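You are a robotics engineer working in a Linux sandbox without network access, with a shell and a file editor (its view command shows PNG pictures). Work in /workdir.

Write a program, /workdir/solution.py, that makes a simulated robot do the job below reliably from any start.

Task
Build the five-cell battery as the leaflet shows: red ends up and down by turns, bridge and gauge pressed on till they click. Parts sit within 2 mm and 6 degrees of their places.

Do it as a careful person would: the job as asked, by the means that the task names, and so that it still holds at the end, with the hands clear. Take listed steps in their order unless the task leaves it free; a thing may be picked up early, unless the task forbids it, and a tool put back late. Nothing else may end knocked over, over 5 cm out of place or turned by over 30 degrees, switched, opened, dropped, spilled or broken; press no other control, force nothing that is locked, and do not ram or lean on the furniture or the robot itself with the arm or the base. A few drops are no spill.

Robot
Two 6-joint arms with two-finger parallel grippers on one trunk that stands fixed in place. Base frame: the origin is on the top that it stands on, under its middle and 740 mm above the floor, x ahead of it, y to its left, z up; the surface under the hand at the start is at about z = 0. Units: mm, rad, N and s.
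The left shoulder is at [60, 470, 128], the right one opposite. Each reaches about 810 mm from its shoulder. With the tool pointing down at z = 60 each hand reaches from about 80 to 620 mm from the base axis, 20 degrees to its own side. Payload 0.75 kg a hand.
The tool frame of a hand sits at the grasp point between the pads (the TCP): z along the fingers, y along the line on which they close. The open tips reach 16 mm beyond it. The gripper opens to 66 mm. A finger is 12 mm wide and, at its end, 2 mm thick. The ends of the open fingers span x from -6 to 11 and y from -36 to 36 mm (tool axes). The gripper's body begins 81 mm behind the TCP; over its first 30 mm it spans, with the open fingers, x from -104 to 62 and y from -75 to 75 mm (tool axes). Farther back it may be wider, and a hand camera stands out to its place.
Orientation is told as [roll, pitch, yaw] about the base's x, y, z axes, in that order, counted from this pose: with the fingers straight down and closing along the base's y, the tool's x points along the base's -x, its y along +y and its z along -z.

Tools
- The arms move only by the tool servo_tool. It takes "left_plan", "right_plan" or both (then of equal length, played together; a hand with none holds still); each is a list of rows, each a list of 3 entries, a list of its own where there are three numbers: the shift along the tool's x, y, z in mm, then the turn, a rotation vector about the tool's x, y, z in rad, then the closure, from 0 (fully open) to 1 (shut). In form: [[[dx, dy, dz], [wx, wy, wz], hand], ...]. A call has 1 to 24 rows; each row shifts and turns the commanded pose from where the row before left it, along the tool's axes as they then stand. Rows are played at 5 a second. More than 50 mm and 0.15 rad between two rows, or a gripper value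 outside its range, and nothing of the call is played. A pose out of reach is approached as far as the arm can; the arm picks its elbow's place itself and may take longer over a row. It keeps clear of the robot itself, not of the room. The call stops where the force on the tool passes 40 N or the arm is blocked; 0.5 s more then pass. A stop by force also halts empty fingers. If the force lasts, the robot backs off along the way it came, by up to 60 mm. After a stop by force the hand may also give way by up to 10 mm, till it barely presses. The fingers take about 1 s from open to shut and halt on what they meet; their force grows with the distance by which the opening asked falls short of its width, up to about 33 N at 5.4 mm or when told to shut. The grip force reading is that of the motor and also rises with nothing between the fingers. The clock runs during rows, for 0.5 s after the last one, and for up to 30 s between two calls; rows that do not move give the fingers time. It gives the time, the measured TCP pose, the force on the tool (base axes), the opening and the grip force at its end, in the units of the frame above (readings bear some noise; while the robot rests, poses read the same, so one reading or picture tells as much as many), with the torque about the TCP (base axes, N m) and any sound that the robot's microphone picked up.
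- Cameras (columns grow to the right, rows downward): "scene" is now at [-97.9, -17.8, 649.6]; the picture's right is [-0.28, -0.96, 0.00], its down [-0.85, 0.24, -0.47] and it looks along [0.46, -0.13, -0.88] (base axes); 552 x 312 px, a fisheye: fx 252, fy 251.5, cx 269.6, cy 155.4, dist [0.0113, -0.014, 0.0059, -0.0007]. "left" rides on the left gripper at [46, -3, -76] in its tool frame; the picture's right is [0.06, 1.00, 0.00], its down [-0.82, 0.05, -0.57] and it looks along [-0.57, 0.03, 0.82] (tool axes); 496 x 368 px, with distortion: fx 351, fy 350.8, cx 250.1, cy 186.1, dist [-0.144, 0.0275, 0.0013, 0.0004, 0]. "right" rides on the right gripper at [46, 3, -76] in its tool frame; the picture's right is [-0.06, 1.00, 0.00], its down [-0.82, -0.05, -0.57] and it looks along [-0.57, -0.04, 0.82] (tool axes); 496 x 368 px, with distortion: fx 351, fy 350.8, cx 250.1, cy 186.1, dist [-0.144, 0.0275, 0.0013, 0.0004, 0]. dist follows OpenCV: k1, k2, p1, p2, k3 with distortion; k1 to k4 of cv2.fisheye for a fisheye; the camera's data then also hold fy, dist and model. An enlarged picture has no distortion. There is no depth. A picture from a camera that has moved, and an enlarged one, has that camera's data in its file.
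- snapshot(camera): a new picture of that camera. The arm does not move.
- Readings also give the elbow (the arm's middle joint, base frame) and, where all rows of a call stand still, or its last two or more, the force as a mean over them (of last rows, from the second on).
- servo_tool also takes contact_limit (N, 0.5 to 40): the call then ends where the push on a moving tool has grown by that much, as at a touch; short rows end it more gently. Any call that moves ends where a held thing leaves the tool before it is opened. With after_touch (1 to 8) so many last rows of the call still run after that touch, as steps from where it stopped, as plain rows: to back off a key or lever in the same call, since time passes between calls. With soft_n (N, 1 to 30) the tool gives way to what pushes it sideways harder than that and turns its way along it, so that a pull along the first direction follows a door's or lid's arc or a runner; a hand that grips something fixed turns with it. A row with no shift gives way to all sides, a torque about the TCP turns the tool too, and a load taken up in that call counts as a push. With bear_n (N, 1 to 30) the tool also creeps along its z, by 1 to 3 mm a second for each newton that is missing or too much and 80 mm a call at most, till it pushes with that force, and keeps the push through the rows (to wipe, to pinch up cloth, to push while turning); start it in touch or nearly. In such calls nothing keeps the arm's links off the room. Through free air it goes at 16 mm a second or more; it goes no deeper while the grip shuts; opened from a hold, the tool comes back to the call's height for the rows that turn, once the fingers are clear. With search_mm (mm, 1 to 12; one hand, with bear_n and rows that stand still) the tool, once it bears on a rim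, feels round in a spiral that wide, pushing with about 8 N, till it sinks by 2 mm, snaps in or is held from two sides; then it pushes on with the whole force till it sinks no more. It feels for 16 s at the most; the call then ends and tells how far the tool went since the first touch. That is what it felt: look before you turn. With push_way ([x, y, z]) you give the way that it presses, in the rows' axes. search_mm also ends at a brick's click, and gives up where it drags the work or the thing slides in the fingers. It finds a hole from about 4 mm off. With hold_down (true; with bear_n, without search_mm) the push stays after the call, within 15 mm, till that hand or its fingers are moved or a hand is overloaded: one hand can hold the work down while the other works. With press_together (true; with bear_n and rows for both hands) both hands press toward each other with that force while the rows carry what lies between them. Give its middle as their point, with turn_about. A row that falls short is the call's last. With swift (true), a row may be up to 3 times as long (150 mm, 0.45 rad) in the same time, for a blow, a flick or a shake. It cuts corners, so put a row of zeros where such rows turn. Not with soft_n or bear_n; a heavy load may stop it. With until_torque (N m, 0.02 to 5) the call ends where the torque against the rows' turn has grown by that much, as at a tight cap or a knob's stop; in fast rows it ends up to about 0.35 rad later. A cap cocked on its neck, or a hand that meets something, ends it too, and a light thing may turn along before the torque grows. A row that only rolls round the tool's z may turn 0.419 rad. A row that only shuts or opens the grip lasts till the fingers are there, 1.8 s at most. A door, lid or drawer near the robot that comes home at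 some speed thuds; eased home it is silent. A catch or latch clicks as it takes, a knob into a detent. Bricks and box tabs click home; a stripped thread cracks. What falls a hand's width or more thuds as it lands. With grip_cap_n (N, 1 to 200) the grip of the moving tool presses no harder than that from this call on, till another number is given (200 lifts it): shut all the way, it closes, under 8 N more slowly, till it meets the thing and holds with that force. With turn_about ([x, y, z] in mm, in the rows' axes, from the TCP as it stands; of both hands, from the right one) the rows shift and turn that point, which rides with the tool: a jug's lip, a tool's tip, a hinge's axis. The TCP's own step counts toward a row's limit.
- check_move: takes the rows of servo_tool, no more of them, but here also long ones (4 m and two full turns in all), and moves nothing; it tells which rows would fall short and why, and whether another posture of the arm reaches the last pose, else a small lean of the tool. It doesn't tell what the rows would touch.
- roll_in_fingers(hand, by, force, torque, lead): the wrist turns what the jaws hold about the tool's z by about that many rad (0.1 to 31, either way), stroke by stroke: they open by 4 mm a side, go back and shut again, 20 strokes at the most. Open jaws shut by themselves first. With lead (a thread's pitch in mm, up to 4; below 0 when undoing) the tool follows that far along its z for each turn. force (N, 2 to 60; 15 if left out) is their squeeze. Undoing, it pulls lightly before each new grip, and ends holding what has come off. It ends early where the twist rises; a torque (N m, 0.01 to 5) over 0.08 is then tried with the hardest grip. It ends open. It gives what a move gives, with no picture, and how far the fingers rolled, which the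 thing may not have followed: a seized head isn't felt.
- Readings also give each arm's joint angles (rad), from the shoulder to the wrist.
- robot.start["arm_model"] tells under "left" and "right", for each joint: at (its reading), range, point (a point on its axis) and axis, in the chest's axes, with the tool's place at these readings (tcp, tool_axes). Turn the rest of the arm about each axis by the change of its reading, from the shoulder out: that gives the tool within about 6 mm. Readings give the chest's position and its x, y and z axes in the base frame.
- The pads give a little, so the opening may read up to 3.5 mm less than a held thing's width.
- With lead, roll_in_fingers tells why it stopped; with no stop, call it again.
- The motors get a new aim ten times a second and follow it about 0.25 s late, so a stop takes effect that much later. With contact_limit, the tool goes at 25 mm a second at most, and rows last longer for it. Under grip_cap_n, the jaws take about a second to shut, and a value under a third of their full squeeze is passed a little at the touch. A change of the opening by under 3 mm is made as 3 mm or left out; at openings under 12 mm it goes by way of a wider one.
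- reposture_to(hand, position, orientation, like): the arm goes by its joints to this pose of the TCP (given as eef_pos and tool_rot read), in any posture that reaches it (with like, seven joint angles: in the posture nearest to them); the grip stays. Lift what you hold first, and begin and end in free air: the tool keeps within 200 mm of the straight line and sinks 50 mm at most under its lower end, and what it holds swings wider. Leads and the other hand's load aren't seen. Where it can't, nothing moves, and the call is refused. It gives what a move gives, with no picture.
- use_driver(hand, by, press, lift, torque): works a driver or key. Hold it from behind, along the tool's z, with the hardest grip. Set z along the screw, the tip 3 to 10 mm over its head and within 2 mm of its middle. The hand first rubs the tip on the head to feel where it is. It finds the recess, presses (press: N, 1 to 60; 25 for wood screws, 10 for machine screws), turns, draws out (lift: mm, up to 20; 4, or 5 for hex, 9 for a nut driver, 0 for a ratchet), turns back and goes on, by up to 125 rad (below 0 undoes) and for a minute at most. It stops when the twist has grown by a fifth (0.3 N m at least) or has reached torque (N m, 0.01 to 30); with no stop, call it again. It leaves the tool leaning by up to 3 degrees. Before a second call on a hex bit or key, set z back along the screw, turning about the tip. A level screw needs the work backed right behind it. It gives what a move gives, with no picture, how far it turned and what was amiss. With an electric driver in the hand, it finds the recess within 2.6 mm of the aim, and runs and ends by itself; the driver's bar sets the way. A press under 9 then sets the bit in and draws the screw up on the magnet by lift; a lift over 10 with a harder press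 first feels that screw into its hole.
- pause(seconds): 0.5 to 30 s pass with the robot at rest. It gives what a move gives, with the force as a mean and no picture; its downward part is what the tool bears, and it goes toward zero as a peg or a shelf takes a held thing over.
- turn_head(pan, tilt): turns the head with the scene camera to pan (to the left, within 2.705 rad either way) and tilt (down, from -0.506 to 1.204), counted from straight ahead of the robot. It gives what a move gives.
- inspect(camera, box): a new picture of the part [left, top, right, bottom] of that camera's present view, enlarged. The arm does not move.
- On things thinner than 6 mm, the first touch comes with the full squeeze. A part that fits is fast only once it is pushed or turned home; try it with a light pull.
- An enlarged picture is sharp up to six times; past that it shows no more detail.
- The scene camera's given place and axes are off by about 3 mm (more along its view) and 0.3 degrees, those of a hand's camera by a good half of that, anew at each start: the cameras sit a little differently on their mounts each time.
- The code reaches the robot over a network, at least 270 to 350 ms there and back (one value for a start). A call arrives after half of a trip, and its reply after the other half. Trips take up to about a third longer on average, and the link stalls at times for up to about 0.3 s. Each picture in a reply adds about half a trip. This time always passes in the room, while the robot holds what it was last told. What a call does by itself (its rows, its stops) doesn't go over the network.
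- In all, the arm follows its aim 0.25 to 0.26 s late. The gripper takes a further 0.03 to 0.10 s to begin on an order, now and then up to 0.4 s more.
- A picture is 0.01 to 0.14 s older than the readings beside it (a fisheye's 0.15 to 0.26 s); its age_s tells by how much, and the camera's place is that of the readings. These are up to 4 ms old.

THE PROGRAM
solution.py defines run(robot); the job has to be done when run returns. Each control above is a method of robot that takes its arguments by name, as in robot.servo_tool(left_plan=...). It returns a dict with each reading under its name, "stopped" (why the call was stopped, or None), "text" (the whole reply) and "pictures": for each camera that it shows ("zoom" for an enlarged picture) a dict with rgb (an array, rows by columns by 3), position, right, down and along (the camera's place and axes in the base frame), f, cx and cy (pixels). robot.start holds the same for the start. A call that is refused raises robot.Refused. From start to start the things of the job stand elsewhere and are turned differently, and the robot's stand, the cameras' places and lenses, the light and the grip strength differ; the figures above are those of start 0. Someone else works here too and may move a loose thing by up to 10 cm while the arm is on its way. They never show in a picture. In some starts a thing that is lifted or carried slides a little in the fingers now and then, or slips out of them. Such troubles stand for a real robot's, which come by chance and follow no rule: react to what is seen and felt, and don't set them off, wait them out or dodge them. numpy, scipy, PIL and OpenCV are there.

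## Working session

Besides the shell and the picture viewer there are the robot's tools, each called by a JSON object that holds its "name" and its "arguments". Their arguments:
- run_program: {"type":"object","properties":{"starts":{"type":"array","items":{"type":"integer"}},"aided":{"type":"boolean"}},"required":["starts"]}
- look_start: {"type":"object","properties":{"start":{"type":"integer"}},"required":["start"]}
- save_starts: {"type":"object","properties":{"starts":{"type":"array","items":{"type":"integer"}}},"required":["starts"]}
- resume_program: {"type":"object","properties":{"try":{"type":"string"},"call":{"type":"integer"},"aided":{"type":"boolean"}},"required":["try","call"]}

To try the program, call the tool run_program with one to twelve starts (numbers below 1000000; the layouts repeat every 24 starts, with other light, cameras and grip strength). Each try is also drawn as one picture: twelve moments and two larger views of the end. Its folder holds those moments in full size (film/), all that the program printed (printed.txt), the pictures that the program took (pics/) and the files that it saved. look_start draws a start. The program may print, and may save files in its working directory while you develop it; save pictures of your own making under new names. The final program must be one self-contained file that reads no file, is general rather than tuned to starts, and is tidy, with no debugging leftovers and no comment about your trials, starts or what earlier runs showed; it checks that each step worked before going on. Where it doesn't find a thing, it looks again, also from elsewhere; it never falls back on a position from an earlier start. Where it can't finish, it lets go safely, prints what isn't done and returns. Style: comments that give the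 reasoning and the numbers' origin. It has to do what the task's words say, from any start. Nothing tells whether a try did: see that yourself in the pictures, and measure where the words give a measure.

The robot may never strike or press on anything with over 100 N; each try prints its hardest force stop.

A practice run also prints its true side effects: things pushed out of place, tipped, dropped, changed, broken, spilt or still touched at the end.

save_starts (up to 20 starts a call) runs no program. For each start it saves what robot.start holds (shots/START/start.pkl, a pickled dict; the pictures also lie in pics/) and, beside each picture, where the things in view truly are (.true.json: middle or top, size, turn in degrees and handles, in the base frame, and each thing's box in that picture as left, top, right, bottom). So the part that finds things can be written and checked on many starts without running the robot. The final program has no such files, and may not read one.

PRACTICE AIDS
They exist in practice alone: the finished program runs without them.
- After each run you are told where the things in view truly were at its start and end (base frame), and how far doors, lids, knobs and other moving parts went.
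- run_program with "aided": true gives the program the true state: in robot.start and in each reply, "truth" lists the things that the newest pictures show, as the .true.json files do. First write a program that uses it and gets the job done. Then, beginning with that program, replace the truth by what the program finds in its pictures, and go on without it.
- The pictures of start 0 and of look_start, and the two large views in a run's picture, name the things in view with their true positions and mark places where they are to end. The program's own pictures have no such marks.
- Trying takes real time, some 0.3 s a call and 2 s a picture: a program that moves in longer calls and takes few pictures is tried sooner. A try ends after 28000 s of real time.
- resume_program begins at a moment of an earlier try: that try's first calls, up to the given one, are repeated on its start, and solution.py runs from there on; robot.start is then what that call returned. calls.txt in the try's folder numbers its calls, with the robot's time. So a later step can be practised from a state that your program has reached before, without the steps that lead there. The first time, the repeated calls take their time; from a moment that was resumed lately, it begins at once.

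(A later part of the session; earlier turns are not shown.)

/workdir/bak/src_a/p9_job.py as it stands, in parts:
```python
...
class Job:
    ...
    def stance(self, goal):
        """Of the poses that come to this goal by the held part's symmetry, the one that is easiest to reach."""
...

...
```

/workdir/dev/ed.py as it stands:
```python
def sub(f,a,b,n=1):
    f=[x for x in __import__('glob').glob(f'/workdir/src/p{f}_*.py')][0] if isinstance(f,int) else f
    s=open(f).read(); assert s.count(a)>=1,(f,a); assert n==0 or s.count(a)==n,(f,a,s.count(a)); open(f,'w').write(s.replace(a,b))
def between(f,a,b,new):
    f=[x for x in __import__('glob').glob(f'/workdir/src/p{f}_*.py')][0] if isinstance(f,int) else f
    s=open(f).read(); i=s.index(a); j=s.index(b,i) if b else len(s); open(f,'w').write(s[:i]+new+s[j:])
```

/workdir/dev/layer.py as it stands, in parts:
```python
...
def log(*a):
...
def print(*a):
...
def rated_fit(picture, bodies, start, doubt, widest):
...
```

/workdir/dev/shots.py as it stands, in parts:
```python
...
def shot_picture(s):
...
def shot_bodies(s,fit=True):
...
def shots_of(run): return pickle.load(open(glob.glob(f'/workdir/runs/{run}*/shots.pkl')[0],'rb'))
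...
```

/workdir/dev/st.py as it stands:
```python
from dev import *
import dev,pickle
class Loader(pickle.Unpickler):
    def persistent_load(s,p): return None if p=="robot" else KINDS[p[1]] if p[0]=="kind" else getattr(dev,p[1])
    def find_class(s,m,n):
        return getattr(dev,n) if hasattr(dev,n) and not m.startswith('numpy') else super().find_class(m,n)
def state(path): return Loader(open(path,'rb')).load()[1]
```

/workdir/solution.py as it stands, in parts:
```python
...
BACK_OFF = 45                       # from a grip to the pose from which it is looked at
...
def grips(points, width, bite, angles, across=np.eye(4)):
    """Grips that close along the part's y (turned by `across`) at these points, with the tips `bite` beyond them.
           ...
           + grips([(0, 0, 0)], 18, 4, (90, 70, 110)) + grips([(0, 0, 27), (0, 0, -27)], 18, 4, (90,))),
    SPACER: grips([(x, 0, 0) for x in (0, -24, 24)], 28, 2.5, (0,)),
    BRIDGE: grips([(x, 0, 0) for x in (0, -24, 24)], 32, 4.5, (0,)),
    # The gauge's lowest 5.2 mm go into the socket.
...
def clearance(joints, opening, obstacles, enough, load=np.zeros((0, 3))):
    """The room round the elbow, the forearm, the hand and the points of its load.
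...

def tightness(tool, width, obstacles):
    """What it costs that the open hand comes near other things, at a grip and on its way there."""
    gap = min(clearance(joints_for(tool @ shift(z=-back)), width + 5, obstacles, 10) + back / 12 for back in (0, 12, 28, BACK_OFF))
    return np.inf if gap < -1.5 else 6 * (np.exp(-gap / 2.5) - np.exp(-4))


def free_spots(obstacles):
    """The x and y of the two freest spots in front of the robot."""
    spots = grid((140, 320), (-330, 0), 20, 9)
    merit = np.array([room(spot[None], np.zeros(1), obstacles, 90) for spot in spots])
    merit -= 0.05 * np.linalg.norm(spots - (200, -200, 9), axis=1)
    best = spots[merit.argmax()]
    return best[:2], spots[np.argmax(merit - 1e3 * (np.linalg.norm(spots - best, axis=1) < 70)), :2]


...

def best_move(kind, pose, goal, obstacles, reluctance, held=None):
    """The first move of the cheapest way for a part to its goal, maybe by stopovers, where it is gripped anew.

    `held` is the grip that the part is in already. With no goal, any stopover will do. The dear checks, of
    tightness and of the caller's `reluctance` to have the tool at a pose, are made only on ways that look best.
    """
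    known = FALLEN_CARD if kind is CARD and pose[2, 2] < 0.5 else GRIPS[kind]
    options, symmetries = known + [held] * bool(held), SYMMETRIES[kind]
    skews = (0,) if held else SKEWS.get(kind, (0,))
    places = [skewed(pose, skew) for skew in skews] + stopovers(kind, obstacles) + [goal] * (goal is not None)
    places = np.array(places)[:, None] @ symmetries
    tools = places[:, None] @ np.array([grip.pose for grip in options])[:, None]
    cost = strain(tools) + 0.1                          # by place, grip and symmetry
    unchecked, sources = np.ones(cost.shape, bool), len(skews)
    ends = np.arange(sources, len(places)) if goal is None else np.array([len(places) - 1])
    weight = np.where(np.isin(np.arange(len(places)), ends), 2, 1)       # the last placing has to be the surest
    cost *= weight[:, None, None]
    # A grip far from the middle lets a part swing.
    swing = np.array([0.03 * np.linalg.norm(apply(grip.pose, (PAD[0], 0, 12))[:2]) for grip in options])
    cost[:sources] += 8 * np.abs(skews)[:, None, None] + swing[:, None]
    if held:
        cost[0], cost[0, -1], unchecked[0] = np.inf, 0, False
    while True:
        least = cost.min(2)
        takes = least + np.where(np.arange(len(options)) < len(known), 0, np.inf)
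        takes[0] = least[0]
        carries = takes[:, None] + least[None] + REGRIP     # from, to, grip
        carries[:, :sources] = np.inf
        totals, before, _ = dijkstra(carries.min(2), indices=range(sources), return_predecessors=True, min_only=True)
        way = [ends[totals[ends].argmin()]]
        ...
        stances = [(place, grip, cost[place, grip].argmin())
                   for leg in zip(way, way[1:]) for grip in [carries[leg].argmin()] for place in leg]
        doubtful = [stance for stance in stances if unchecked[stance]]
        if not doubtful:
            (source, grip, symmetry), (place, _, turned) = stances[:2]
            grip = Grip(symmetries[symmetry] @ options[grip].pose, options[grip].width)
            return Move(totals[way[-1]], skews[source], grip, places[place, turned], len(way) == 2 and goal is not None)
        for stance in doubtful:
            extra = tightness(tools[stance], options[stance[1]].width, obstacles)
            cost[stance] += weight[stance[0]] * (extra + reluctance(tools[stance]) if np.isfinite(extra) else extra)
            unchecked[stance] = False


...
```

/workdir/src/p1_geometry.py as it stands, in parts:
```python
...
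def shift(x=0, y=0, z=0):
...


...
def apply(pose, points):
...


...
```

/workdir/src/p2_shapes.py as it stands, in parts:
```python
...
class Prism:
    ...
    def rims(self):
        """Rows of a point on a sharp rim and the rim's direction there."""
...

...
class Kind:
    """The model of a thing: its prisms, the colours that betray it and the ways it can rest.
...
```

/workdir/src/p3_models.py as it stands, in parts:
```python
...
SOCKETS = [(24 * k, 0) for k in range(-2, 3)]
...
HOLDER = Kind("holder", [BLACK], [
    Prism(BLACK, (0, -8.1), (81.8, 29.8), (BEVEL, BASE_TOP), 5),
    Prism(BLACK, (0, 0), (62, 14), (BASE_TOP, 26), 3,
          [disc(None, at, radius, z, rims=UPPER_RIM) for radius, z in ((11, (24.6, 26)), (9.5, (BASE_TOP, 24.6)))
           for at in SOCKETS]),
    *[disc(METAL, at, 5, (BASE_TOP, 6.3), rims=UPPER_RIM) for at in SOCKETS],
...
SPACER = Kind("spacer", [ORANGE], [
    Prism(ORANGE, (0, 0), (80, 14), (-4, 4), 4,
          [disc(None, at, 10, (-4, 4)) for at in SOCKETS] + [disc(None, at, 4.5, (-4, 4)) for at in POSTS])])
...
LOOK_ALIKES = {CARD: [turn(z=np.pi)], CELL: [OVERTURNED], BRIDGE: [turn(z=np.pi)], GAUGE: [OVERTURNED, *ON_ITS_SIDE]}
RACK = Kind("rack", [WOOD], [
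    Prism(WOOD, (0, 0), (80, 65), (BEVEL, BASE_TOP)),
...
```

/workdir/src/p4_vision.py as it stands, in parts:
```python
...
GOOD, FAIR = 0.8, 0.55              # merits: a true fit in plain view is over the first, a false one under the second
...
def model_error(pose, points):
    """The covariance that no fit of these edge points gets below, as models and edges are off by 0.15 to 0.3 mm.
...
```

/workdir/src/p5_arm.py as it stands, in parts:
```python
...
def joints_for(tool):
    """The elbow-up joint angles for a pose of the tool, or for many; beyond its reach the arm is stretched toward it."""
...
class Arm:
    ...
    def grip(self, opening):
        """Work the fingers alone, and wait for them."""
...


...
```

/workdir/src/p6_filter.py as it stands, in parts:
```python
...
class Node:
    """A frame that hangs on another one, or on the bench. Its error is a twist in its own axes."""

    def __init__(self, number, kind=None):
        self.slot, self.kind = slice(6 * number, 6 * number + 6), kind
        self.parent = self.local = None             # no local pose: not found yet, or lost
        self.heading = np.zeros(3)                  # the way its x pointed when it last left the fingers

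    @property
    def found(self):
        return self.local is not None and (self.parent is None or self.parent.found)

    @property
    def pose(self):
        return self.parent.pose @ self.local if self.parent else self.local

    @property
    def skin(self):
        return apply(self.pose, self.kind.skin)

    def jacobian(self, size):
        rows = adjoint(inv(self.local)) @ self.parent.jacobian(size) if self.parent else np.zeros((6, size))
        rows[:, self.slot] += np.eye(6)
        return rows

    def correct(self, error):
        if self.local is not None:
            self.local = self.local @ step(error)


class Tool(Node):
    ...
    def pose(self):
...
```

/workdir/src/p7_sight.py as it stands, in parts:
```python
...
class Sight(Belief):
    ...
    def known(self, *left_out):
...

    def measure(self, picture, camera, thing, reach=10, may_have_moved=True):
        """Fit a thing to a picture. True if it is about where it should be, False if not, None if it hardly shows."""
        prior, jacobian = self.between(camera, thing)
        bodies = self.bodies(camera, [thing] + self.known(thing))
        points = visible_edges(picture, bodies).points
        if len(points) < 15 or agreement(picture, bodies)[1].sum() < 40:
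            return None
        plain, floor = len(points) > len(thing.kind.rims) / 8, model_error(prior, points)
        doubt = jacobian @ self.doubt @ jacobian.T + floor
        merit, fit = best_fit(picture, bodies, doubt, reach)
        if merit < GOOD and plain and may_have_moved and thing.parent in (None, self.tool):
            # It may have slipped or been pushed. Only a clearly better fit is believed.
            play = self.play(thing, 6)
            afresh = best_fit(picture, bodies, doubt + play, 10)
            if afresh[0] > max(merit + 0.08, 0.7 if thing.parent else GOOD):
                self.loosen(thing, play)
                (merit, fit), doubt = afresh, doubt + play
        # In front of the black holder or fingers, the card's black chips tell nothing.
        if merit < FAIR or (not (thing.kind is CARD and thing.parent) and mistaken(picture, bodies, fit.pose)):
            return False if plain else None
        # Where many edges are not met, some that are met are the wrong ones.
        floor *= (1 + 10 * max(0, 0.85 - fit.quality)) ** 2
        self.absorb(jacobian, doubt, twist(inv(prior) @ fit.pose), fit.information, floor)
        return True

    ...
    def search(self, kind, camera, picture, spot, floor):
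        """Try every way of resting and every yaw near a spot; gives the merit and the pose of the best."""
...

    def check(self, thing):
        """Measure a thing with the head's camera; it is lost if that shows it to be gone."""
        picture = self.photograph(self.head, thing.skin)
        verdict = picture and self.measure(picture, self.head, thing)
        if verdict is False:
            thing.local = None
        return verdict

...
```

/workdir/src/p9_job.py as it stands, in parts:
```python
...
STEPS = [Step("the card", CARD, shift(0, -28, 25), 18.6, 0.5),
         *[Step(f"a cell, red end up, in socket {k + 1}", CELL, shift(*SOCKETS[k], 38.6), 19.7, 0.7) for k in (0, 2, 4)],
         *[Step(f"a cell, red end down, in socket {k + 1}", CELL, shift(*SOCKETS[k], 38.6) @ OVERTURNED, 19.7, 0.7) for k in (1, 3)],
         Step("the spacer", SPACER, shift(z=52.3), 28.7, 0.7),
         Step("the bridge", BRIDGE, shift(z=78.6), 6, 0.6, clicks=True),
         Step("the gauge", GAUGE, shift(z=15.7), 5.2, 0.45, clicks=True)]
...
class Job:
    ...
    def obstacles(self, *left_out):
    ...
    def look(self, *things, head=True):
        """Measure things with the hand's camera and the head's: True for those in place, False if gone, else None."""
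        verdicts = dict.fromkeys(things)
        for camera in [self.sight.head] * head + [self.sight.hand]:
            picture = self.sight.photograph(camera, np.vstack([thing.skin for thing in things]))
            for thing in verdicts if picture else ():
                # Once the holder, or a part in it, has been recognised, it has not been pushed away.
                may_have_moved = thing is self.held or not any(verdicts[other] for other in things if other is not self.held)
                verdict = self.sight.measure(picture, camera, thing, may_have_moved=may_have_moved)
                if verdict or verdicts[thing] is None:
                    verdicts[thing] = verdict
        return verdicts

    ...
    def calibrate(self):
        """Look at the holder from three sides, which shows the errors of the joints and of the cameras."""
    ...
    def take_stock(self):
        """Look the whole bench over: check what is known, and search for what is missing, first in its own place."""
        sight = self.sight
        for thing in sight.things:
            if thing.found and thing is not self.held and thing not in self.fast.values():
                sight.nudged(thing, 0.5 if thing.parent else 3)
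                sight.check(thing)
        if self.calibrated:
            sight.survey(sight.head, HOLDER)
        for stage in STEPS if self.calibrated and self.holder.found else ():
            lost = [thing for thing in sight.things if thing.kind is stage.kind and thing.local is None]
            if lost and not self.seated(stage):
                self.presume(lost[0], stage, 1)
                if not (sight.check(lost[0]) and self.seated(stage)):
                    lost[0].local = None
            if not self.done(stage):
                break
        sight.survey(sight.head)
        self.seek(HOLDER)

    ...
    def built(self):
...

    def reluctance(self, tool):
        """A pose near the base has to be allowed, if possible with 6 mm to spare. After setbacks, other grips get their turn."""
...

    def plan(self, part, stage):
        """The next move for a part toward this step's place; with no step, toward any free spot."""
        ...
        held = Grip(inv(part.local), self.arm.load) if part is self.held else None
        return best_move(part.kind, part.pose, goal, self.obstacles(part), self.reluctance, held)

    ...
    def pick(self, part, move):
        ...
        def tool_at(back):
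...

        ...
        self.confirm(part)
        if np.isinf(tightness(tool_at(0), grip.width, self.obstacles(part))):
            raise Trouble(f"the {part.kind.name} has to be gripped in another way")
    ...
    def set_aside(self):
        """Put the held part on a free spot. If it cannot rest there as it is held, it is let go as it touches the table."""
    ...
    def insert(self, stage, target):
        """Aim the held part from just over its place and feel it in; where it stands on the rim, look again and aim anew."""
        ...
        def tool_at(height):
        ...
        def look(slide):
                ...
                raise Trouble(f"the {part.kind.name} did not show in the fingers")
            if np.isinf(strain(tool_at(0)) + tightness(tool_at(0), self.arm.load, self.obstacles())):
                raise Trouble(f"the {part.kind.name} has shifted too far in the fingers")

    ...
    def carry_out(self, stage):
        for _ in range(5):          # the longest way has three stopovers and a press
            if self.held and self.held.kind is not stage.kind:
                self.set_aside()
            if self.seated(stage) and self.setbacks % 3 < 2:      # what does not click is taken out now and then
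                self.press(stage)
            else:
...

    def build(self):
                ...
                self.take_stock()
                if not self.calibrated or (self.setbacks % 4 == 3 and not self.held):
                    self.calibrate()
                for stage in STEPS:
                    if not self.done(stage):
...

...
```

View /workdir/tmp/a.png

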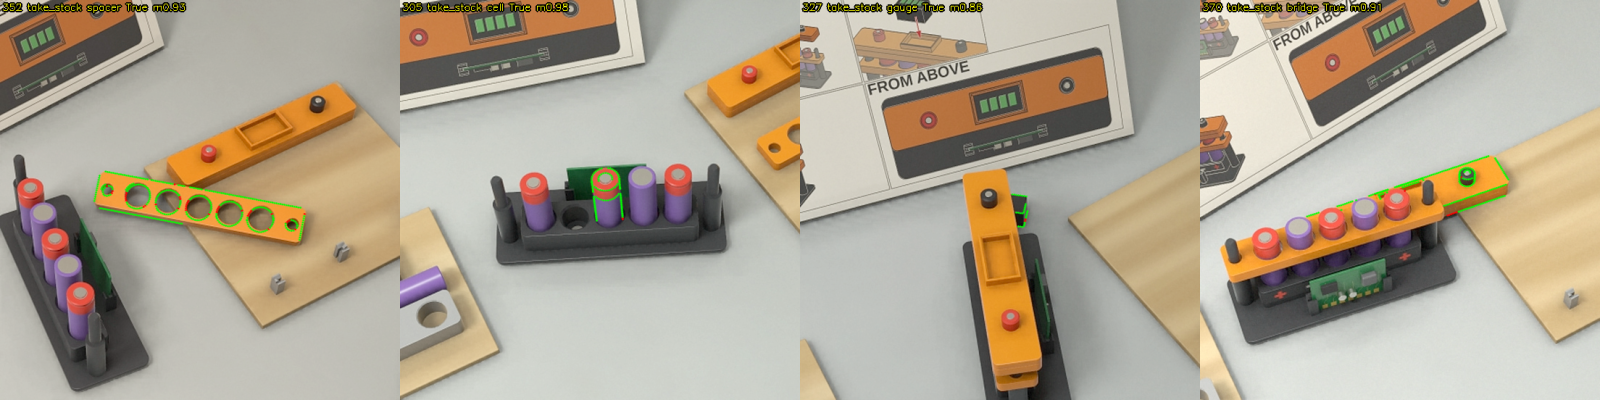

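```bash
cd /workdir; python - <<'EOF'
import glob,re
n=0
for f in sorted(glob.glob('runs/0*/log.txt')):
    L=open(f).read().split('\n')
    if not any('DO calibrate' in l for l in L[:80]): continue
    n+=1
    last=None; inj=False
    for i,l in enumerate(L):
        m=re.search(r'DO pick (\w+)',l)
        if m: last=(m.group(1),l.split()[0]); inj=False
        if 'drop injected' in l: inj=True
        if 'left the fingers' in l and not inj:
            fol=[x for x in L[max(0,i-6):i] if 'follow' in x][-2:]
            print(f.split('/')[1],last,l.split()[0],[re.search(r'n\d+ at \[.*?\]',x).group(0) for x in fol], 'built' if any('is built' in x for x in L) else '-')
print(n)
EOF
awk '/carry_out the card/{f=1} f' runs/037_start19/log.txt | grep -v "follow.*F \[[^]]*, -\?[0-4]\.[0-9]\]" | cut -c1-170 | head -50
```

```text
031_start1 ('card', '57s') 74s ['n5 at [ 233. -372.   51.]', 'n4 at [ 235. -372.   87.]'] built
031_start11 ('bridge', '855s') 877s ['n4 at [ 395. -410.   87.]'] built
031_start2 ('spacer', '576s') 596s ['n5 at [ 261. -326.   22.]', 'n4 at [ 261. -325.   57.]'] built
031_start7 ('bridge', '683s') 700s ['n5 at [ 360. -406.   25.]', 'n4 at [ 360. -404.   60.]'] built
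034_start17 ('card', '82s') 117s ['n9 at [ 140. -131.   57.]', 'n5 at [ 142. -132.   28.]'] -
036_start56 ('bridge', '473s') 492s ['n5 at [ 339. -415.   25.]', 'n4 at [ 339. -415.   59.]'] built
74
56s c27 DO carry_out the card
56s c27 DO pick card@[ 224. -361.   26.] up[ 0.04 -0.04  1.  ] cost 3.5 skew 0 w1.6 at [ 0.  0. 10.] dir [ 0.  0. -1.]
62s c29   #19 hand card True m0.87 q0.90 n2 moved [1.7 6.1 1.6] [ 2.   0.5 -1. ] sig [3.3 3.6 1.9]
65s c31   #20 hand card True m0.87 q0.83 n1 moved [ 0.  -0.6  0.1] [-1.8 -0.2 -0. ] sig [0.7 0.5 1.4]
75s c37 DO insert the card @[ 331. -194.   25.] up[ 0. -0.  1.]
81s c39   #21 head holder False m0.72 q0.58 n40 moved [-23.5 -33.   -5.2] [-0.8 -0.2  4.9] sig [1.4 1.2 2.6]
81s c39   #22 head card False m0.47 q0.47 n58 moved [ 3.5 -4.2 -8.7] [-1.6  3.4 -1.7] sig [3.4 2.4 4. ]
81s c40   #23 hand holder True m0.92 q0.90 n43 moved [ -2.5 -26.8   0.5] [-0.3  0.2  5.1] sig [2. 2. 2.]
81s c40   #24 hand card True m0.93 q0.90 n1 moved [ 0.4  0.6 -0. ] [ 0.3 -0.2 -0.4] sig [2.6 1.1 2.5]
92s c43   #25 head holder True m0.92 q0.84 n13 moved [-48.1  -3.5  -0.2] [-0.  -0.1  0.2] sig [2.3 2.3 2.6]
92s c43   #26 head card True m0.79 q0.92 n49 moved [ 1.8 -1.9 -1.4] [-0.9 -2.2  0.3] sig [1.9 2.  3.7]
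92s c44   #27 hand holder True m0.95 q0.95 n1 moved [ 0.  -0.1  0.7] [0.  0.  0.2] sig [0.8 0.7 1.3]
92s c44   #28 hand card True m0.91 q0.84 n1 moved [ 0.2  0.1 -0.8] [0.2 0.4 0.3] sig [0.7 0.4 1.9]
103s c49 NOTE aim [ 0.08  0.45 21.26]
104s c50     follow n2 at [ 341. -224.   72.] err [-0.6  0.3  0.9] dq [ 1 -3  1  1  1  3] F [0.9, 1.3, 10.5] w 0.40
104s c50 NOTE wiggle 19.97
110s c52     follow n2 at [ 340. -223.   71.] err [-1.   1.2  1.6] dq [ 2 -2 -3  4  5  4] F [-0.3, 1.2, 7.2] w 0.40
112s c53     follow n2 at [ 341. -223.   70.] err [-0.6  1.   2.4] dq [ 2 -5 -2  3  3  2] F [-0.1, 1.0, 10.8] w 0.40
112s c53 NOTE wiggle 18.38
116s c54     follow n18 at [ 341. -223.   70.] err [-0.4  0.9  2.4] dq [ 1 -8  2  3 -3  4] F [0.6, 0.7, 5.9] w 0.40
116s c54 NOTE wiggle 18.41
123s c56     follow n2 at [ 341. -223.   70.] err [-0.4  0.8  3.3] dq [ 0 -9  0  4  2 -1] F [0.7, 2.1, 10.0] w 0.40
123s c56 NOTE height 18.08 [ 0.24  1.11 18.08]
123s c57   #29 head holder True m0.92 q0.84 n11 moved [-48.4  -1.4  -0. ] [ 0.  -0.2  0. ] sig [1.8 2.  2.5]
123s c57   #30 head card True m0.81 q0.94 n1 moved [ 0.2  0.  -0.5] [-0.5  1.  -0.1] sig [1.9 1.7 3.1]
123s c58   #31 hand holder True m0.94 q0.94 n1 moved [ 0.4 -0.2  0.5] [ 0.2  0.  -0. ] sig [1.  1.  1.1]
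123s c58   #32 hand card True m0.94 q0.89 n1 moved [-0.   0.2 -0.2] [0.4 0.2 0.4] sig [0.9 0.4 1.8]
123s c58 NOTE height after look 17.58 [ 0.66  1.71 17.58]
123s c58 NOTE on the rim [ 0.54  1.72 18.12]
126s c60   #33 head holder True m0.92 q0.84 n8 moved [-48.7  -1.6  -0.2] [-0.  -0.2 -0.2] sig [1.5 1.6 2.5]
126s c60   #34 head card True m0.80 q0.92 n42 moved [-0.2 -0.4 -0.3] [-0.5  0.7 -0.1] sig [1.5 1.5 2.6]
126s c61   #35 hand holder True m0.95 q0.95 n1 moved [-0.6 -0.1  0.2] [ 0.1  0.  -0.2] sig [0.6 0.6 0.9]
126s c61   #36 hand card True m0.94 q0.89 n1 moved [ 0.1 -0.  -0.7] [0.1 0.4 0.1] sig [0.8 0.3 1.1]
134s c64 NOTE aim [ 0.29 -0.21 20.14]
135s c65     follow n2 at [ 342. -225.   71.] err [0.4 0.2 0.6] dq [ 0 -2  0  1 -2 -1] F [2.5, 1.9, 6.9] w 0.40
137s c66     follow n2 at [ 342. -224.   71.] err [0.3 0.5 1.7] dq [ 0 -4  0  2 -1 -4] F [1.0, 0.7, 10.1] w 0.40
137s c66 NOTE wiggle 19.58
145s c69     follow n2 at [ 342. -224.   70.] err [0.5 1.2 3.1] dq [ 1 -8 -1  1 -2  2] F [0.9, 1.7, 10.4] w 0.40
145s c69 NOTE wiggle 18.23
149s c70 NOTE wiggle 18.39
154s c71 NOTE height 18.46 [ 0.04  0.93 18.46]
154s c72   #37 head holder True m0.92 q0.84 n10 moved [-48.3  -1.3   0.6] [ 0.  -0.1 -0.5] sig [1.7 1.8 2.5]
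154s c72   #38 head card True m0.81 q0.96 n1 moved [ 0.7 -1.2 -2.1] [-0.6  1.1 -0.2] sig [1.7 1.5 2.7]
154s c73   #39 hand holder True m0.94 q0.94 n1 moved [ 0.3 -0.6  0.3] [ 0.2 -0.  -0.4] sig [1.  0.9 0.9]
154s c73   #40 hand card True m0.93 q0.87 n1 moved [-0.   0.1 -0.3] [0.1 0.1 0.4] sig [0.7 0.3 1.2]
154s c73 NOTE height after look 18.34 [-0.33  1.88 18.34]
154s c73 NOTE on the rim [-0.32  1.88 18.24]
158s c75   #41 head holder True m0.93 q0.86 n6 moved [-48.2  -0.9  -0.3] [ 0.  -0.2 -0.1] sig [1.4 1.6 2.5]
158s c75   #42 head card True m0.80 q0.92 n43 moved [ 1.  -1.1 -1.4] [-1.   0.4  0.1] sig [1.4 1.5 2.5]
158s c76   #43 hand holder True m0.94 q0.93 n1 moved [0.  0.4 0.2] [ 0.1  0.  -0.2] sig [0.6 0.6 0.8]
```

```bash
cd /workdir; head -20 dev/dev.py; grep -h "hand holder" runs/03[0167]*/log.txt | python -c "
import sys,re,numpy as np
n=0;big=0
for l in sys.stdin:
    m=re.search(r'm([\d.]+) .*moved \[(.*?)\]',l); d=np.array(m.group(2).split(),float); n+=1
    if np.hypot(*d[:2])>5: print(l.strip()[:140])
print(n)" | tail -40
cat > tmp/t2.py <<'EOF'
import sys; sys.path.insert(0,'/workdir/dev')
from shots import *
from multiprocessing import Pool
def one(run):
    out=[]
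    for i,s in enumerate(shots_of(run)):
        if s['bodies'][0][0]=='holder' and s['fit'] is not None and s['v'] and (s['m']<0.8):
            p=shot_picture(s); b=shot_bodies(s); d=s['S']+model_error(b[0][1],HOLDER.rims[:,:3])
            ms=[rated_fit(p,b,b[0][1]@shift(*k),d,10)[0] for k in SOCKETS]
            out.append((run,i,s['cam'],s['phase'],round(s['m'],2),np.round(ms,2)))
    return out
runs=[r.split('/')[-1] for r in sorted(glob.glob('/workdir/runs/03[06]_*'))]
R=sum(Pool(6).map(one,runs),[])
print(len(R))
for r in sorted(R,key=lambda r:r[4]-np.delete(r[5],2).max())[:15]: print(r)
EOF
nproc; time python tmp/t2.py
```

```text
import sys,pickle,json,glob,time
def load(*parts):
    for p in parts: exec(compile(open(glob.glob(f'/workdir/src/p{p}_*.py')[0]).read(),glob.glob(f'/workdir/src/p{p}_*.py')[0],'exec'),globals())
load(*[int(f.split("/p")[-1][0]) for f in sorted(glob.glob("/workdir/src/p*.py"))])
np.set_printoptions(precision=2,suppress=True,linewidth=180)
def sheet(ims,cols,out='/workdir/tmp/a.png'):
    H=max(i.shape[0] for i in ims);W=max(i.shape[1] for i in ims)
    m=np.zeros((H*((len(ims)+cols-1)//cols),W*cols,3),np.uint8)
    for k,i in enumerate(ims): m[k//cols*H:k//cols*H+i.shape[0],k%cols*W:k%cols*W+i.shape[1]]=i
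    cv2.imwrite(out,m)
def overlay(pic,bodies,which=None,scale=1,gamma=0.7,text=None,crop=None):
    im=(255*(pic.rgb/255)**gamma).astype(np.uint8)[:,:,::-1].copy()
    hid=cv2.warpAffine(pic.hidden,np.array([[pic.pitch,0,0],[0,pic.pitch,0.]]),im.shape[1::-1],flags=cv2.INTER_NEAREST)>0; im[hid]=im[hid]//4*3+np.array([50,0,0],np.uint8)
    im=cv2.resize(im,None,fx=scale,fy=scale,interpolation=cv2.INTER_CUBIC)
    for i in (range(len(bodies)) if which is None else which):
        E=visible_edges(pic,[bodies[i]]+bodies[:i]+bodies[i+1:])
        if not len(E.points): continue
        off,w=find_edges(pic,E,3)
        for k,uv in enumerate(E.pixels):
            good=w[k]>0.15 and abs(off[k])<1.2
40s c21   #14 hand holder True m0.88 q0.88 n2 moved [-6.7  3.9 -0.1] [ 1.4  1.8 -3.9] sig [15.6 14.7  7.3]
56s c27   #14 hand holder True m0.97 q0.97 n19 moved [ 4.6 -6.1 -0.9] [-0.3 -0.7  1.3] sig [15.3 14.7  7. ]
49s c27   #14 hand holder True m0.98 q0.98 n42 moved [-18.4  -1.9   4.2] [ 0.9  4.  -4.8] sig [15.2 14.8  6.9]
47s c22   #14 hand holder True m0.98 q0.98 n2 moved [  3.8 -10.6   0.9] [-2.8 -0.5 -0.5] sig [14.8 14.8  6.5]
40s c20   #14 hand holder True m0.97 q0.97 n8 moved [-16.5  -4.1  -5.8] [2.2 4.4 0.2] sig [14.9 15.1  7.2]
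40s c21   #14 hand holder True m0.88 q0.88 n8 moved [-14.9  -4.8   0.8] [ 2.   4.3 -0.2] sig [15.  15.1  7.2]
39s c21   #14 hand holder True m0.94 q0.94 n42 moved [ 11.8 -23.7   2.8] [-5.3 -1.7  3. ] sig [15.4 15.   7.7]
43s c23   #14 hand holder True m0.98 q0.98 n44 moved [-5.  12.9  2.8] [3.2 0.8 3.8] sig [14.9 14.7  6.6]
82s c40   #23 hand holder False m0.16 q0.14 n71 moved [-5.2  6.7 -0.5] [ 0.1  0.  -0.1] sig [1.8 1.6 1.8]
42s c20   #14 hand holder True m0.90 q0.90 n2 moved [ 6.7 -2.6  2.1] [-0.7 -1.5 -2.5] sig [15.  15.   7.1]
52s c30   #14 hand holder True m0.88 q0.88 n35 moved [-2.6  6.7  0.3] [ 1.  -0.2 -1.2] sig [15.1 14.8  7.1]
1443s c761   #354 hand holder False m0.55 q0.48 n90 moved [-15.1  -6.1 -19.8] [-0.3  2.9  0.4] sig [14.2 15.1  7.2]
43s c23   #14 hand holder True m0.98 q0.98 n43 moved [-7.2 16.8  2.9] [1.9 0.4 5.5] sig [15.5 14.9  7.6]
44s c22   #14 hand holder True m0.97 q0.97 n28 moved [-5.6  3.4 -5.3] [ 1.9  2.5 -0.1] sig [15.6 14.9  7.9]
46s c25   #14 hand holder True m0.98 q0.98 n2 moved [-11.7  12.9  -1.5] [ 2.1  1.2 -0.5] sig [14.7 14.7  6.2]
51s c27   #14 hand holder True m0.95 q0.95 n2 moved [ 3.3 -7.4 -0.6] [-2.6 -0.9 -1.9] sig [14.7 15.2  7. ]
47s c25   #14 hand holder True m0.87 q0.87 n2 moved [-1.3 -7.8  1.1] [-1.6  0.1 -1.4] sig [14.9 14.9  6.7]
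40s c21   #14 hand holder True m0.96 q0.96 n2 moved [-2.7  5.7 -0.1] [ 0.7 -1.   2.7] sig [14.9 15.   6.9]
41s c22   #14 hand holder True m0.94 q0.94 n42 moved [ 11.7 -27.4  -1.3] [-5.2 -1.6  2.7] sig [15.4 14.9  7.7]
43s c21   #14 hand holder True m0.97 q0.97 n42 moved [-11.7   5.4   1.8] [2.  2.4 0.4] sig [15.6 14.9  7.9]
40s c20   #14 hand holder True m0.97 q0.97 n2 moved [-13.6   6.2  -1. ] [ 2.   1.4 -0.7] sig [14.6 14.6  6.1]
41s c22   #14 hand holder True m0.84 q0.84 n2 moved [ 3.2 -6.6 -0.8] [-2.6 -0.9 -1.8] sig [14.7 15.2  7. ]
39s c24   #14 hand holder True m0.98 q0.98 n2 moved [ 4.4 -9.6 -3.4] [-1.4  0.2 -1.4] sig [14.9 14.9  6.7]
41s c23   #14 hand holder True m0.86 q0.86 n45 moved [-9.3 17.5 -1.3] [3.4 0.6 3.3] sig [14.9 14.7  6.7]
38s c20   #14 hand holder True m0.94 q0.94 n2 moved [15.8 -0.3 -3.8] [-0.7 -1.5 -2. ] sig [14.9 14.9  7. ]
40s c19   #14 hand holder True m0.97 q0.97 n45 moved [-3.7  4.9  3.5] [-0.1  0.7  3.1] sig [15.  14.7  7. ]
42s c20   #14 hand holder True m0.84 q0.84 n8 moved [-11.6   0.1  -1.3] [0.1 0.6 3.1] sig [15.1 14.9  6.9]
54s c27   #14 hand holder True m0.84 q0.84 n44 moved [11.6 15.4 -1.7] [ 1.9 -2.2  6.2] sig [15.1 14.9  7. ]
47s c22   #14 hand holder True m0.95 q0.94 n2 moved [15.1 23.3 -0.4] [ 3.3 -3.6  3.8] sig [14.7 15.3  7. ]
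39s c22   #14 hand holder True m0.90 q0.90 n2 moved [-5.4  6.9 -0.4] [ 1.2  1.8 -4.5] sig [15.6 14.7  7.3]
53s c29   #14 hand holder True m0.95 q0.95 n3 moved [ 5.7 -2.2  2.8] [-0.1 -0.9  1. ] sig [15.3 14.6  7.1]
43s c22   #14 hand holder True m0.95 q0.95 n28 moved [-9.8 -1.5  2. ] [ 0.4  3.9 -4.9] sig [15.1 14.7  6.9]
36s c20   #14 hand holder True m0.98 q0.98 n2 moved [-17.    3.3  -0.4] [ 2.7  3.2 -1. ] sig [15.3 14.7  7.3]
39s c20   #14 hand holder True m0.91 q0.91 n2 moved [-11.4  -8.3   5.6] [ 0.9  3.  -3.8] sig [14.8 15.5  7.5]
81s c40   #23 hand holder True m0.92 q0.90 n43 moved [ -2.5 -26.8   0.5] [-0.3  0.2  5.1] sig [2. 2. 2.]
41s c20   #14 hand holder True m0.93 q0.93 n2 moved [-18.    4.8   5.2] [ 2.8  3.9 -4.2] sig [15.  15.1  7.1]
39s c20   #14 hand holder True m0.98 q0.98 n2 moved [13.6 13.4  1.2] [ 3.1 -3.1 -0.1] sig [14.9 15.2  7.4]
42s c21   #14 hand holder True m0.98 q0.98 n2 moved [ 12.5 -10.9   2.6] [-3.  -0.9 -0.8] sig [14.8 14.8  6.5]
45s c23   #14 hand holder True m0.98 q0.98 n8 moved [-12.5  -0.6   1.7] [0.3 2.8 1.1] sig [15.4 14.8  7.5]
1487
2
16
('030_start37', 164, 'hand', 'verify', np.float64(0.79), array([0.85, 0.9 , 0.87, 0.83, 0.83]))
('036_start52', 154, 'head', 'insert', np.float64(0.78), array([0.79, 0.78, 0.75, 0.79, 0.79]))
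('030_start39', 169, 'hand', 'verify', np.float64(0.76), array([0.76, 0.76, 0.76, 0.76, 0.76]))
('036_start51', 164, 'hand', 'verify', np.float64(0.79), array([0.79, 0.79, 0.79, 0.79, 0.79]))
('036_start54', 169, 'hand', 'verify', np.float64(0.79), array([0.79, 0.79, 0.79, 0.79, 0.79]))
('036_start56', 166, 'hand', 'insert', np.float64(0.74), array([0.74, 0.74, 0.74, 0.74, 0.74]))
('036_start56', 174, 'hand', 'verify', np.float64(0.78), array([0.78, 0.78, 0.78, 0.78, 0.78]))
('036_start57', 89, 'hand', 'insert', np.float64(0.71), array([0.71, 0.71, 0.7 , 0.71, 0.71]))
('036_start57', 153, 'head', 'insert', np.float64(0.79), array([0.79, 0.79, 0.78, 0.78, 0.79]))
('036_start57', 157, 'head', 'verify', np.float64(0.8), array([0.79, 0.79, 0.79, 0.8 , 0.78]))
('036_start59', 174, 'hand', 'verify', np.float64(0.79), array([0.79, 0.79, 0.79, 0.78, 0.78]))
('030_start38', 137, 'hand', 'insert', np.float64(0.73), array([0.68, 0.69, 0.69, 0.7 , 0.72]))
('036_start52', 134, 'head', 'insert', np.float64(0.79), array([0.76, 0.76, 0.76, 0.78, 0.74]))
('036_start52', 132, 'hand', 'insert', np.float64(0.76), array([0.74, 0.71, 0.74, 0.71, 0.71]))
('036_start55', 198, 'hand', 'press', np.float64(0.79), array([0.77, 0.77, 0.77, 0.77, 0.77]))
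real	0m3.263s
user	0m4.910s
sys	0m0.339s
```

```bash
cd /workdir; cat > tmp/edit4.py <<'EOF'
import sys; sys.path.insert(0,'/workdir/dev')
from ed import *
sub(3, """RACK = Kind("rack",""", """# Their holes repeat, so a part of them fits a picture just as well when it is off by a whole socket.
REPEATING = HOLDER, SPACER
RACK = Kind("rack",""")
sub(7, "def measure(self, picture, camera, thing, reach=10, may_have_moved=True):", "def measure(self, picture, camera, thing, reach=10, least=FAIR):")
sub(7, "if merit < GOOD and plain and may_have_moved and thing.parent in (None, self.tool):",
       "if merit < GOOD and plain and (thing.parent is self.tool or not (thing.parent or thing.kind in REPEATING)):")
sub(7, "        if merit < FAIR or (not (thing", "        if merit < least or (not (thing")
sub(7, "def check(self, thing):", "def check(self, thing, least=FAIR):")
sub(7, "self.measure(picture, self.head, thing)\n", "self.measure(picture, self.head, thing, least=least)\n")
between(9, "                # Once the holder, or a part in it", "                if verdict or verdicts", "                verdict = self.sight.measure(picture, camera, thing)\n")
sub(9, "                sight.check(thing)\n", "                sight.check(thing, GOOD if thing.kind in REPEATING else FAIR)\n")
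sub(9, """        for _ in range(5):          # the longest way has three stopovers and a press
            if self.held and self.held.kind is not stage.kind:
                self.set_aside()
""", """        if self.held and self.held.kind is not stage.kind:
            self.set_aside()
        for _ in range(5):          # the longest way has three stopovers and a press
""")
sub(9, """                if not self.calibrated or (self.setbacks % 4 == 3 and not self.held):
                    self.calibrate()
""", """                # What keeps failing is begun afresh, with empty fingers and a new measure of the arm's errors.
                if not self.calibrated or self.setbacks % 4 == 3:
                    if self.held:
                        self.set_aside()
                    self.calibrate()
""")
# grips
sub(8, "SPACER: grips([(x, 0, 0) for x in (0, -24, 24)], 28, 2.5, (0,)),", "SPACER: grips([(x, 0, 0) for x in (0, -24, 24, -62, 62)], 28, 2.5, (0,)),")
sub(8, "BRIDGE: grips([(x, 0, 0) for x in (0, -24, 24)], 32, 4.5, (0,)),", "BRIDGE: grips([(x, 0, 0) for x in (0, -24, 24, -66, 66)], 32, 4.5, (0,)),")
sub(8, """    # A grip far from the middle lets a part swing.
""", """    # A grip far from the middle lets a part swing, which tells most where it has to go in.
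""")
sub(8, """+ swing[:, None]
""", """+ swing[:, None]
    cost[ends] += 3 * swing[:, None]
""")
between(8, "def tightness(", "def free_spots", '''def tightness(tool, width, obstacles, squeeze):
    """What it costs that the open hand comes near other things, at a grip and on its way there.

    It may lack so much room as `squeeze` says: the fingers are wedges, and push a loose thing aside.
    """
    gap = min(clearance(joints_for(tool @ shift(z=-back)), width + 5, obstacles, 10) + back / 12
              for back in (0, 12, 28, BACK_OFF))
    return np.inf if gap < -squeeze else 6 * (np.exp(-gap / 2.5) - np.exp(-4))


''')
sub(8, "def best_move(kind, pose, goal, obstacles, reluctance, held=None):", "def best_move(kind, pose, goal, obstacles, squeeze, reluctance, held=None):")
sub(8, "tightness(tools[stance], options[stance[1]].width, obstacles)", "tightness(tools[stance], options[stance[1]].width, obstacles, squeeze)")
sub(9, "self.obstacles(part), self.reluctance, held)", "self.obstacles(part), self.squeeze, self.reluctance, held)")
sub(9, "tightness(tool_at(0), grip.width, self.obstacles(part))", "tightness(tool_at(0), grip.width, self.obstacles(part), self.squeeze)")
sub(9, "tightness(tool_at(0), self.arm.load, self.obstacles())", "tightness(tool_at(0), self.arm.load, self.obstacles(), self.squeeze)")
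sub(9, """    def reluctance(self, tool):""", """    @property
    def squeeze(self):
        \"\"\"The room that a grip may lack: at first only the models' error, and more with each setback.\"\"\"
        return min(max(1.5, self.setbacks), 6)

    def reluctance(self, tool):""")
EOF
python tmp/edit4.py
cat > tmp/t1.py <<'EOF'
import sys; sys.path.insert(0,'/workdir/dev')
from st import *
import re
for s,k in ((13,6),(14,5),(17,8),(21,7)):
    p=sorted(glob.glob(f'/workdir/runs/037_start{s}/state_c*.pkl'),key=lambda f:int(re.search(r'_c(\d+)',f).group(1)))[-2]
    job=state(p); stage=STEPS[k]; job.reluctance=lambda t:0
    part=[t for t in job.sight.known(*job.built()) if t.kind is stage.kind][0]; print(p,part.kind.name); print(part.pose[:3].round(2))
    for sb in (0,2,3,4,6):
        job.setbacks=sb; m=job.plan(part,stage)
        print(sb,round(m.cost,1),m.grip and (apply(m.grip.pose,(2.5,0,16)).round(),m.grip.pose[:3,2].round(2),m.grip.width),m.final)
EOF
python tmp/t1.py
```

```text
/workdir/runs/037_start13/state_c481.pkl spacer
[[   0.67   -0.64   -0.37  297.71]
 [   0.74    0.58    0.35 -311.6 ]
 [  -0.01   -0.51    0.86   14.97]]
0 inf None False
2 inf None False
3 inf None False
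4 inf None False
6 inf None False
/workdir/runs/037_start14/state_c492.pkl cell
[[ -0.97   0.25  -0.02 285.09]
 [ -0.04  -0.06   1.   -30.12]
 [  0.25   0.97   0.07  17.02]]
0 inf None False
2 25.4 (array([ -0.,  -4., -20.]), array([-0., -1., -0.]), 18) False
3 25.4 (array([ -0.,  -4., -20.]), array([-0., -1., -0.]), 18) False
4 25.4 (array([ -0.,  -4., -20.]), array([-0., -1., -0.]), 18) False
6 25.4 (array([ -0.,  -4., -20.]), array([-0., -1., -0.]), 18) False
/workdir/runs/037_start17/state_c581.pkl gauge
[[   0.62    0.78   -0.01  391.92]
 [   0.78   -0.62    0.01 -257.12]
 [   0.     -0.01   -1.     10.13]]
0 inf None False
2 inf None False
3 inf None False
4 inf None False
6 inf None False
/workdir/runs/037_start21/state_c672.pkl bridge
[[  -0.09    1.      0.    352.16]
 [  -1.     -0.09   -0.   -254.61]
 [  -0.     -0.      1.     18.05]]
0 10.9 (array([66.,  0., -4.]), array([ 0.,  0., -1.]), 32) False
2 10.9 (array([66.,  0., -4.]), array([ 0.,  0., -1.]), 32) False
3 10.9 (array([66.,  0., -4.]), array([ 0.,  0., -1.]), 32) False
4 10.9 (array([66.,  0., -4.]), array([ 0.,  0., -1.]), 32) False
6 10.9 (array([66.,  0., -4.]), array([ 0.,  0., -1.]), 32) False
```

```bash
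cd /workdir; ls; wc -l src/*.py dev/layer.py; cat mk.sh; cat ov.sh; ls runs | tail -15
```

```text
bak
dev
mk.sh
mont.py
ov.sh
pics
runs
shots
solution.py
src
start0
survey
tmp
   95 src/p1_geometry.py
  125 src/p2_shapes.py
   74 src/p3_models.py
  269 src/p4_vision.py
  177 src/p5_arm.py
  103 src/p6_filter.py
  252 src/p7_sight.py
  202 src/p8_plan.py
  483 src/p9_job.py
  102 dev/layer.py
 1882 total
#!/bin/bash
# mk.sh [stop_at] [resume state] [experiment file]
cd /workdir
{ cat src/p*.py; echo; echo "DEV_PATIENCE=${PAT:-7}; STOP_AT=${1:-99}; RESUME='${2}'; TRACED=[n for n in ('calibrate','pick','put_down','insert','release','carry_out','press','withdraw','take_stock','set_aside','verify') if hasattr(Job,n)]"
  if [ -n "$3" ]; then cat $3; else printf 'def EXPERIMENT(job):\n    job.build(); job.finish()\n'; fi
  cat dev/layer.py; } > solution.py
python -c "import ast;ast.parse(open('/workdir/solution.py').read())"; python -m pyflakes solution.py 2>/dev/null
#!/bin/bash
for r in "$@"; do echo -n "$r: "; grep -E "DO (pick|put_down|press|set_aside)|TROUBLE (A|Not)|NOTE (wiggle|height [0-9-])|WAY| False |leant" runs/$r/log.txt | sed -E 's/^.*DO pick (..)[a-z]*@.*/|\1/; s/^.*DO put_down.*/pd/; s/^.*DO (press|set_aside).*/\1/; s/^.*NOTE height (-?[0-9]+\.[0-9]).*/\1/; s/^.*NOTE wiggle.*/w/; s/ c[0-9]+ / /; s/TROUBLE A setback//; s/ +/ /g; s/ q0.*//' | cut -c1-100 | tr '\n' ' '; echo; done
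036_start58
036_start59
036_start60
037_start12
037_start13
037_start14
037_start15
037_start16
037_start17
037_start18
037_start19
037_start20
037_start21
037_start22
037_start23
```

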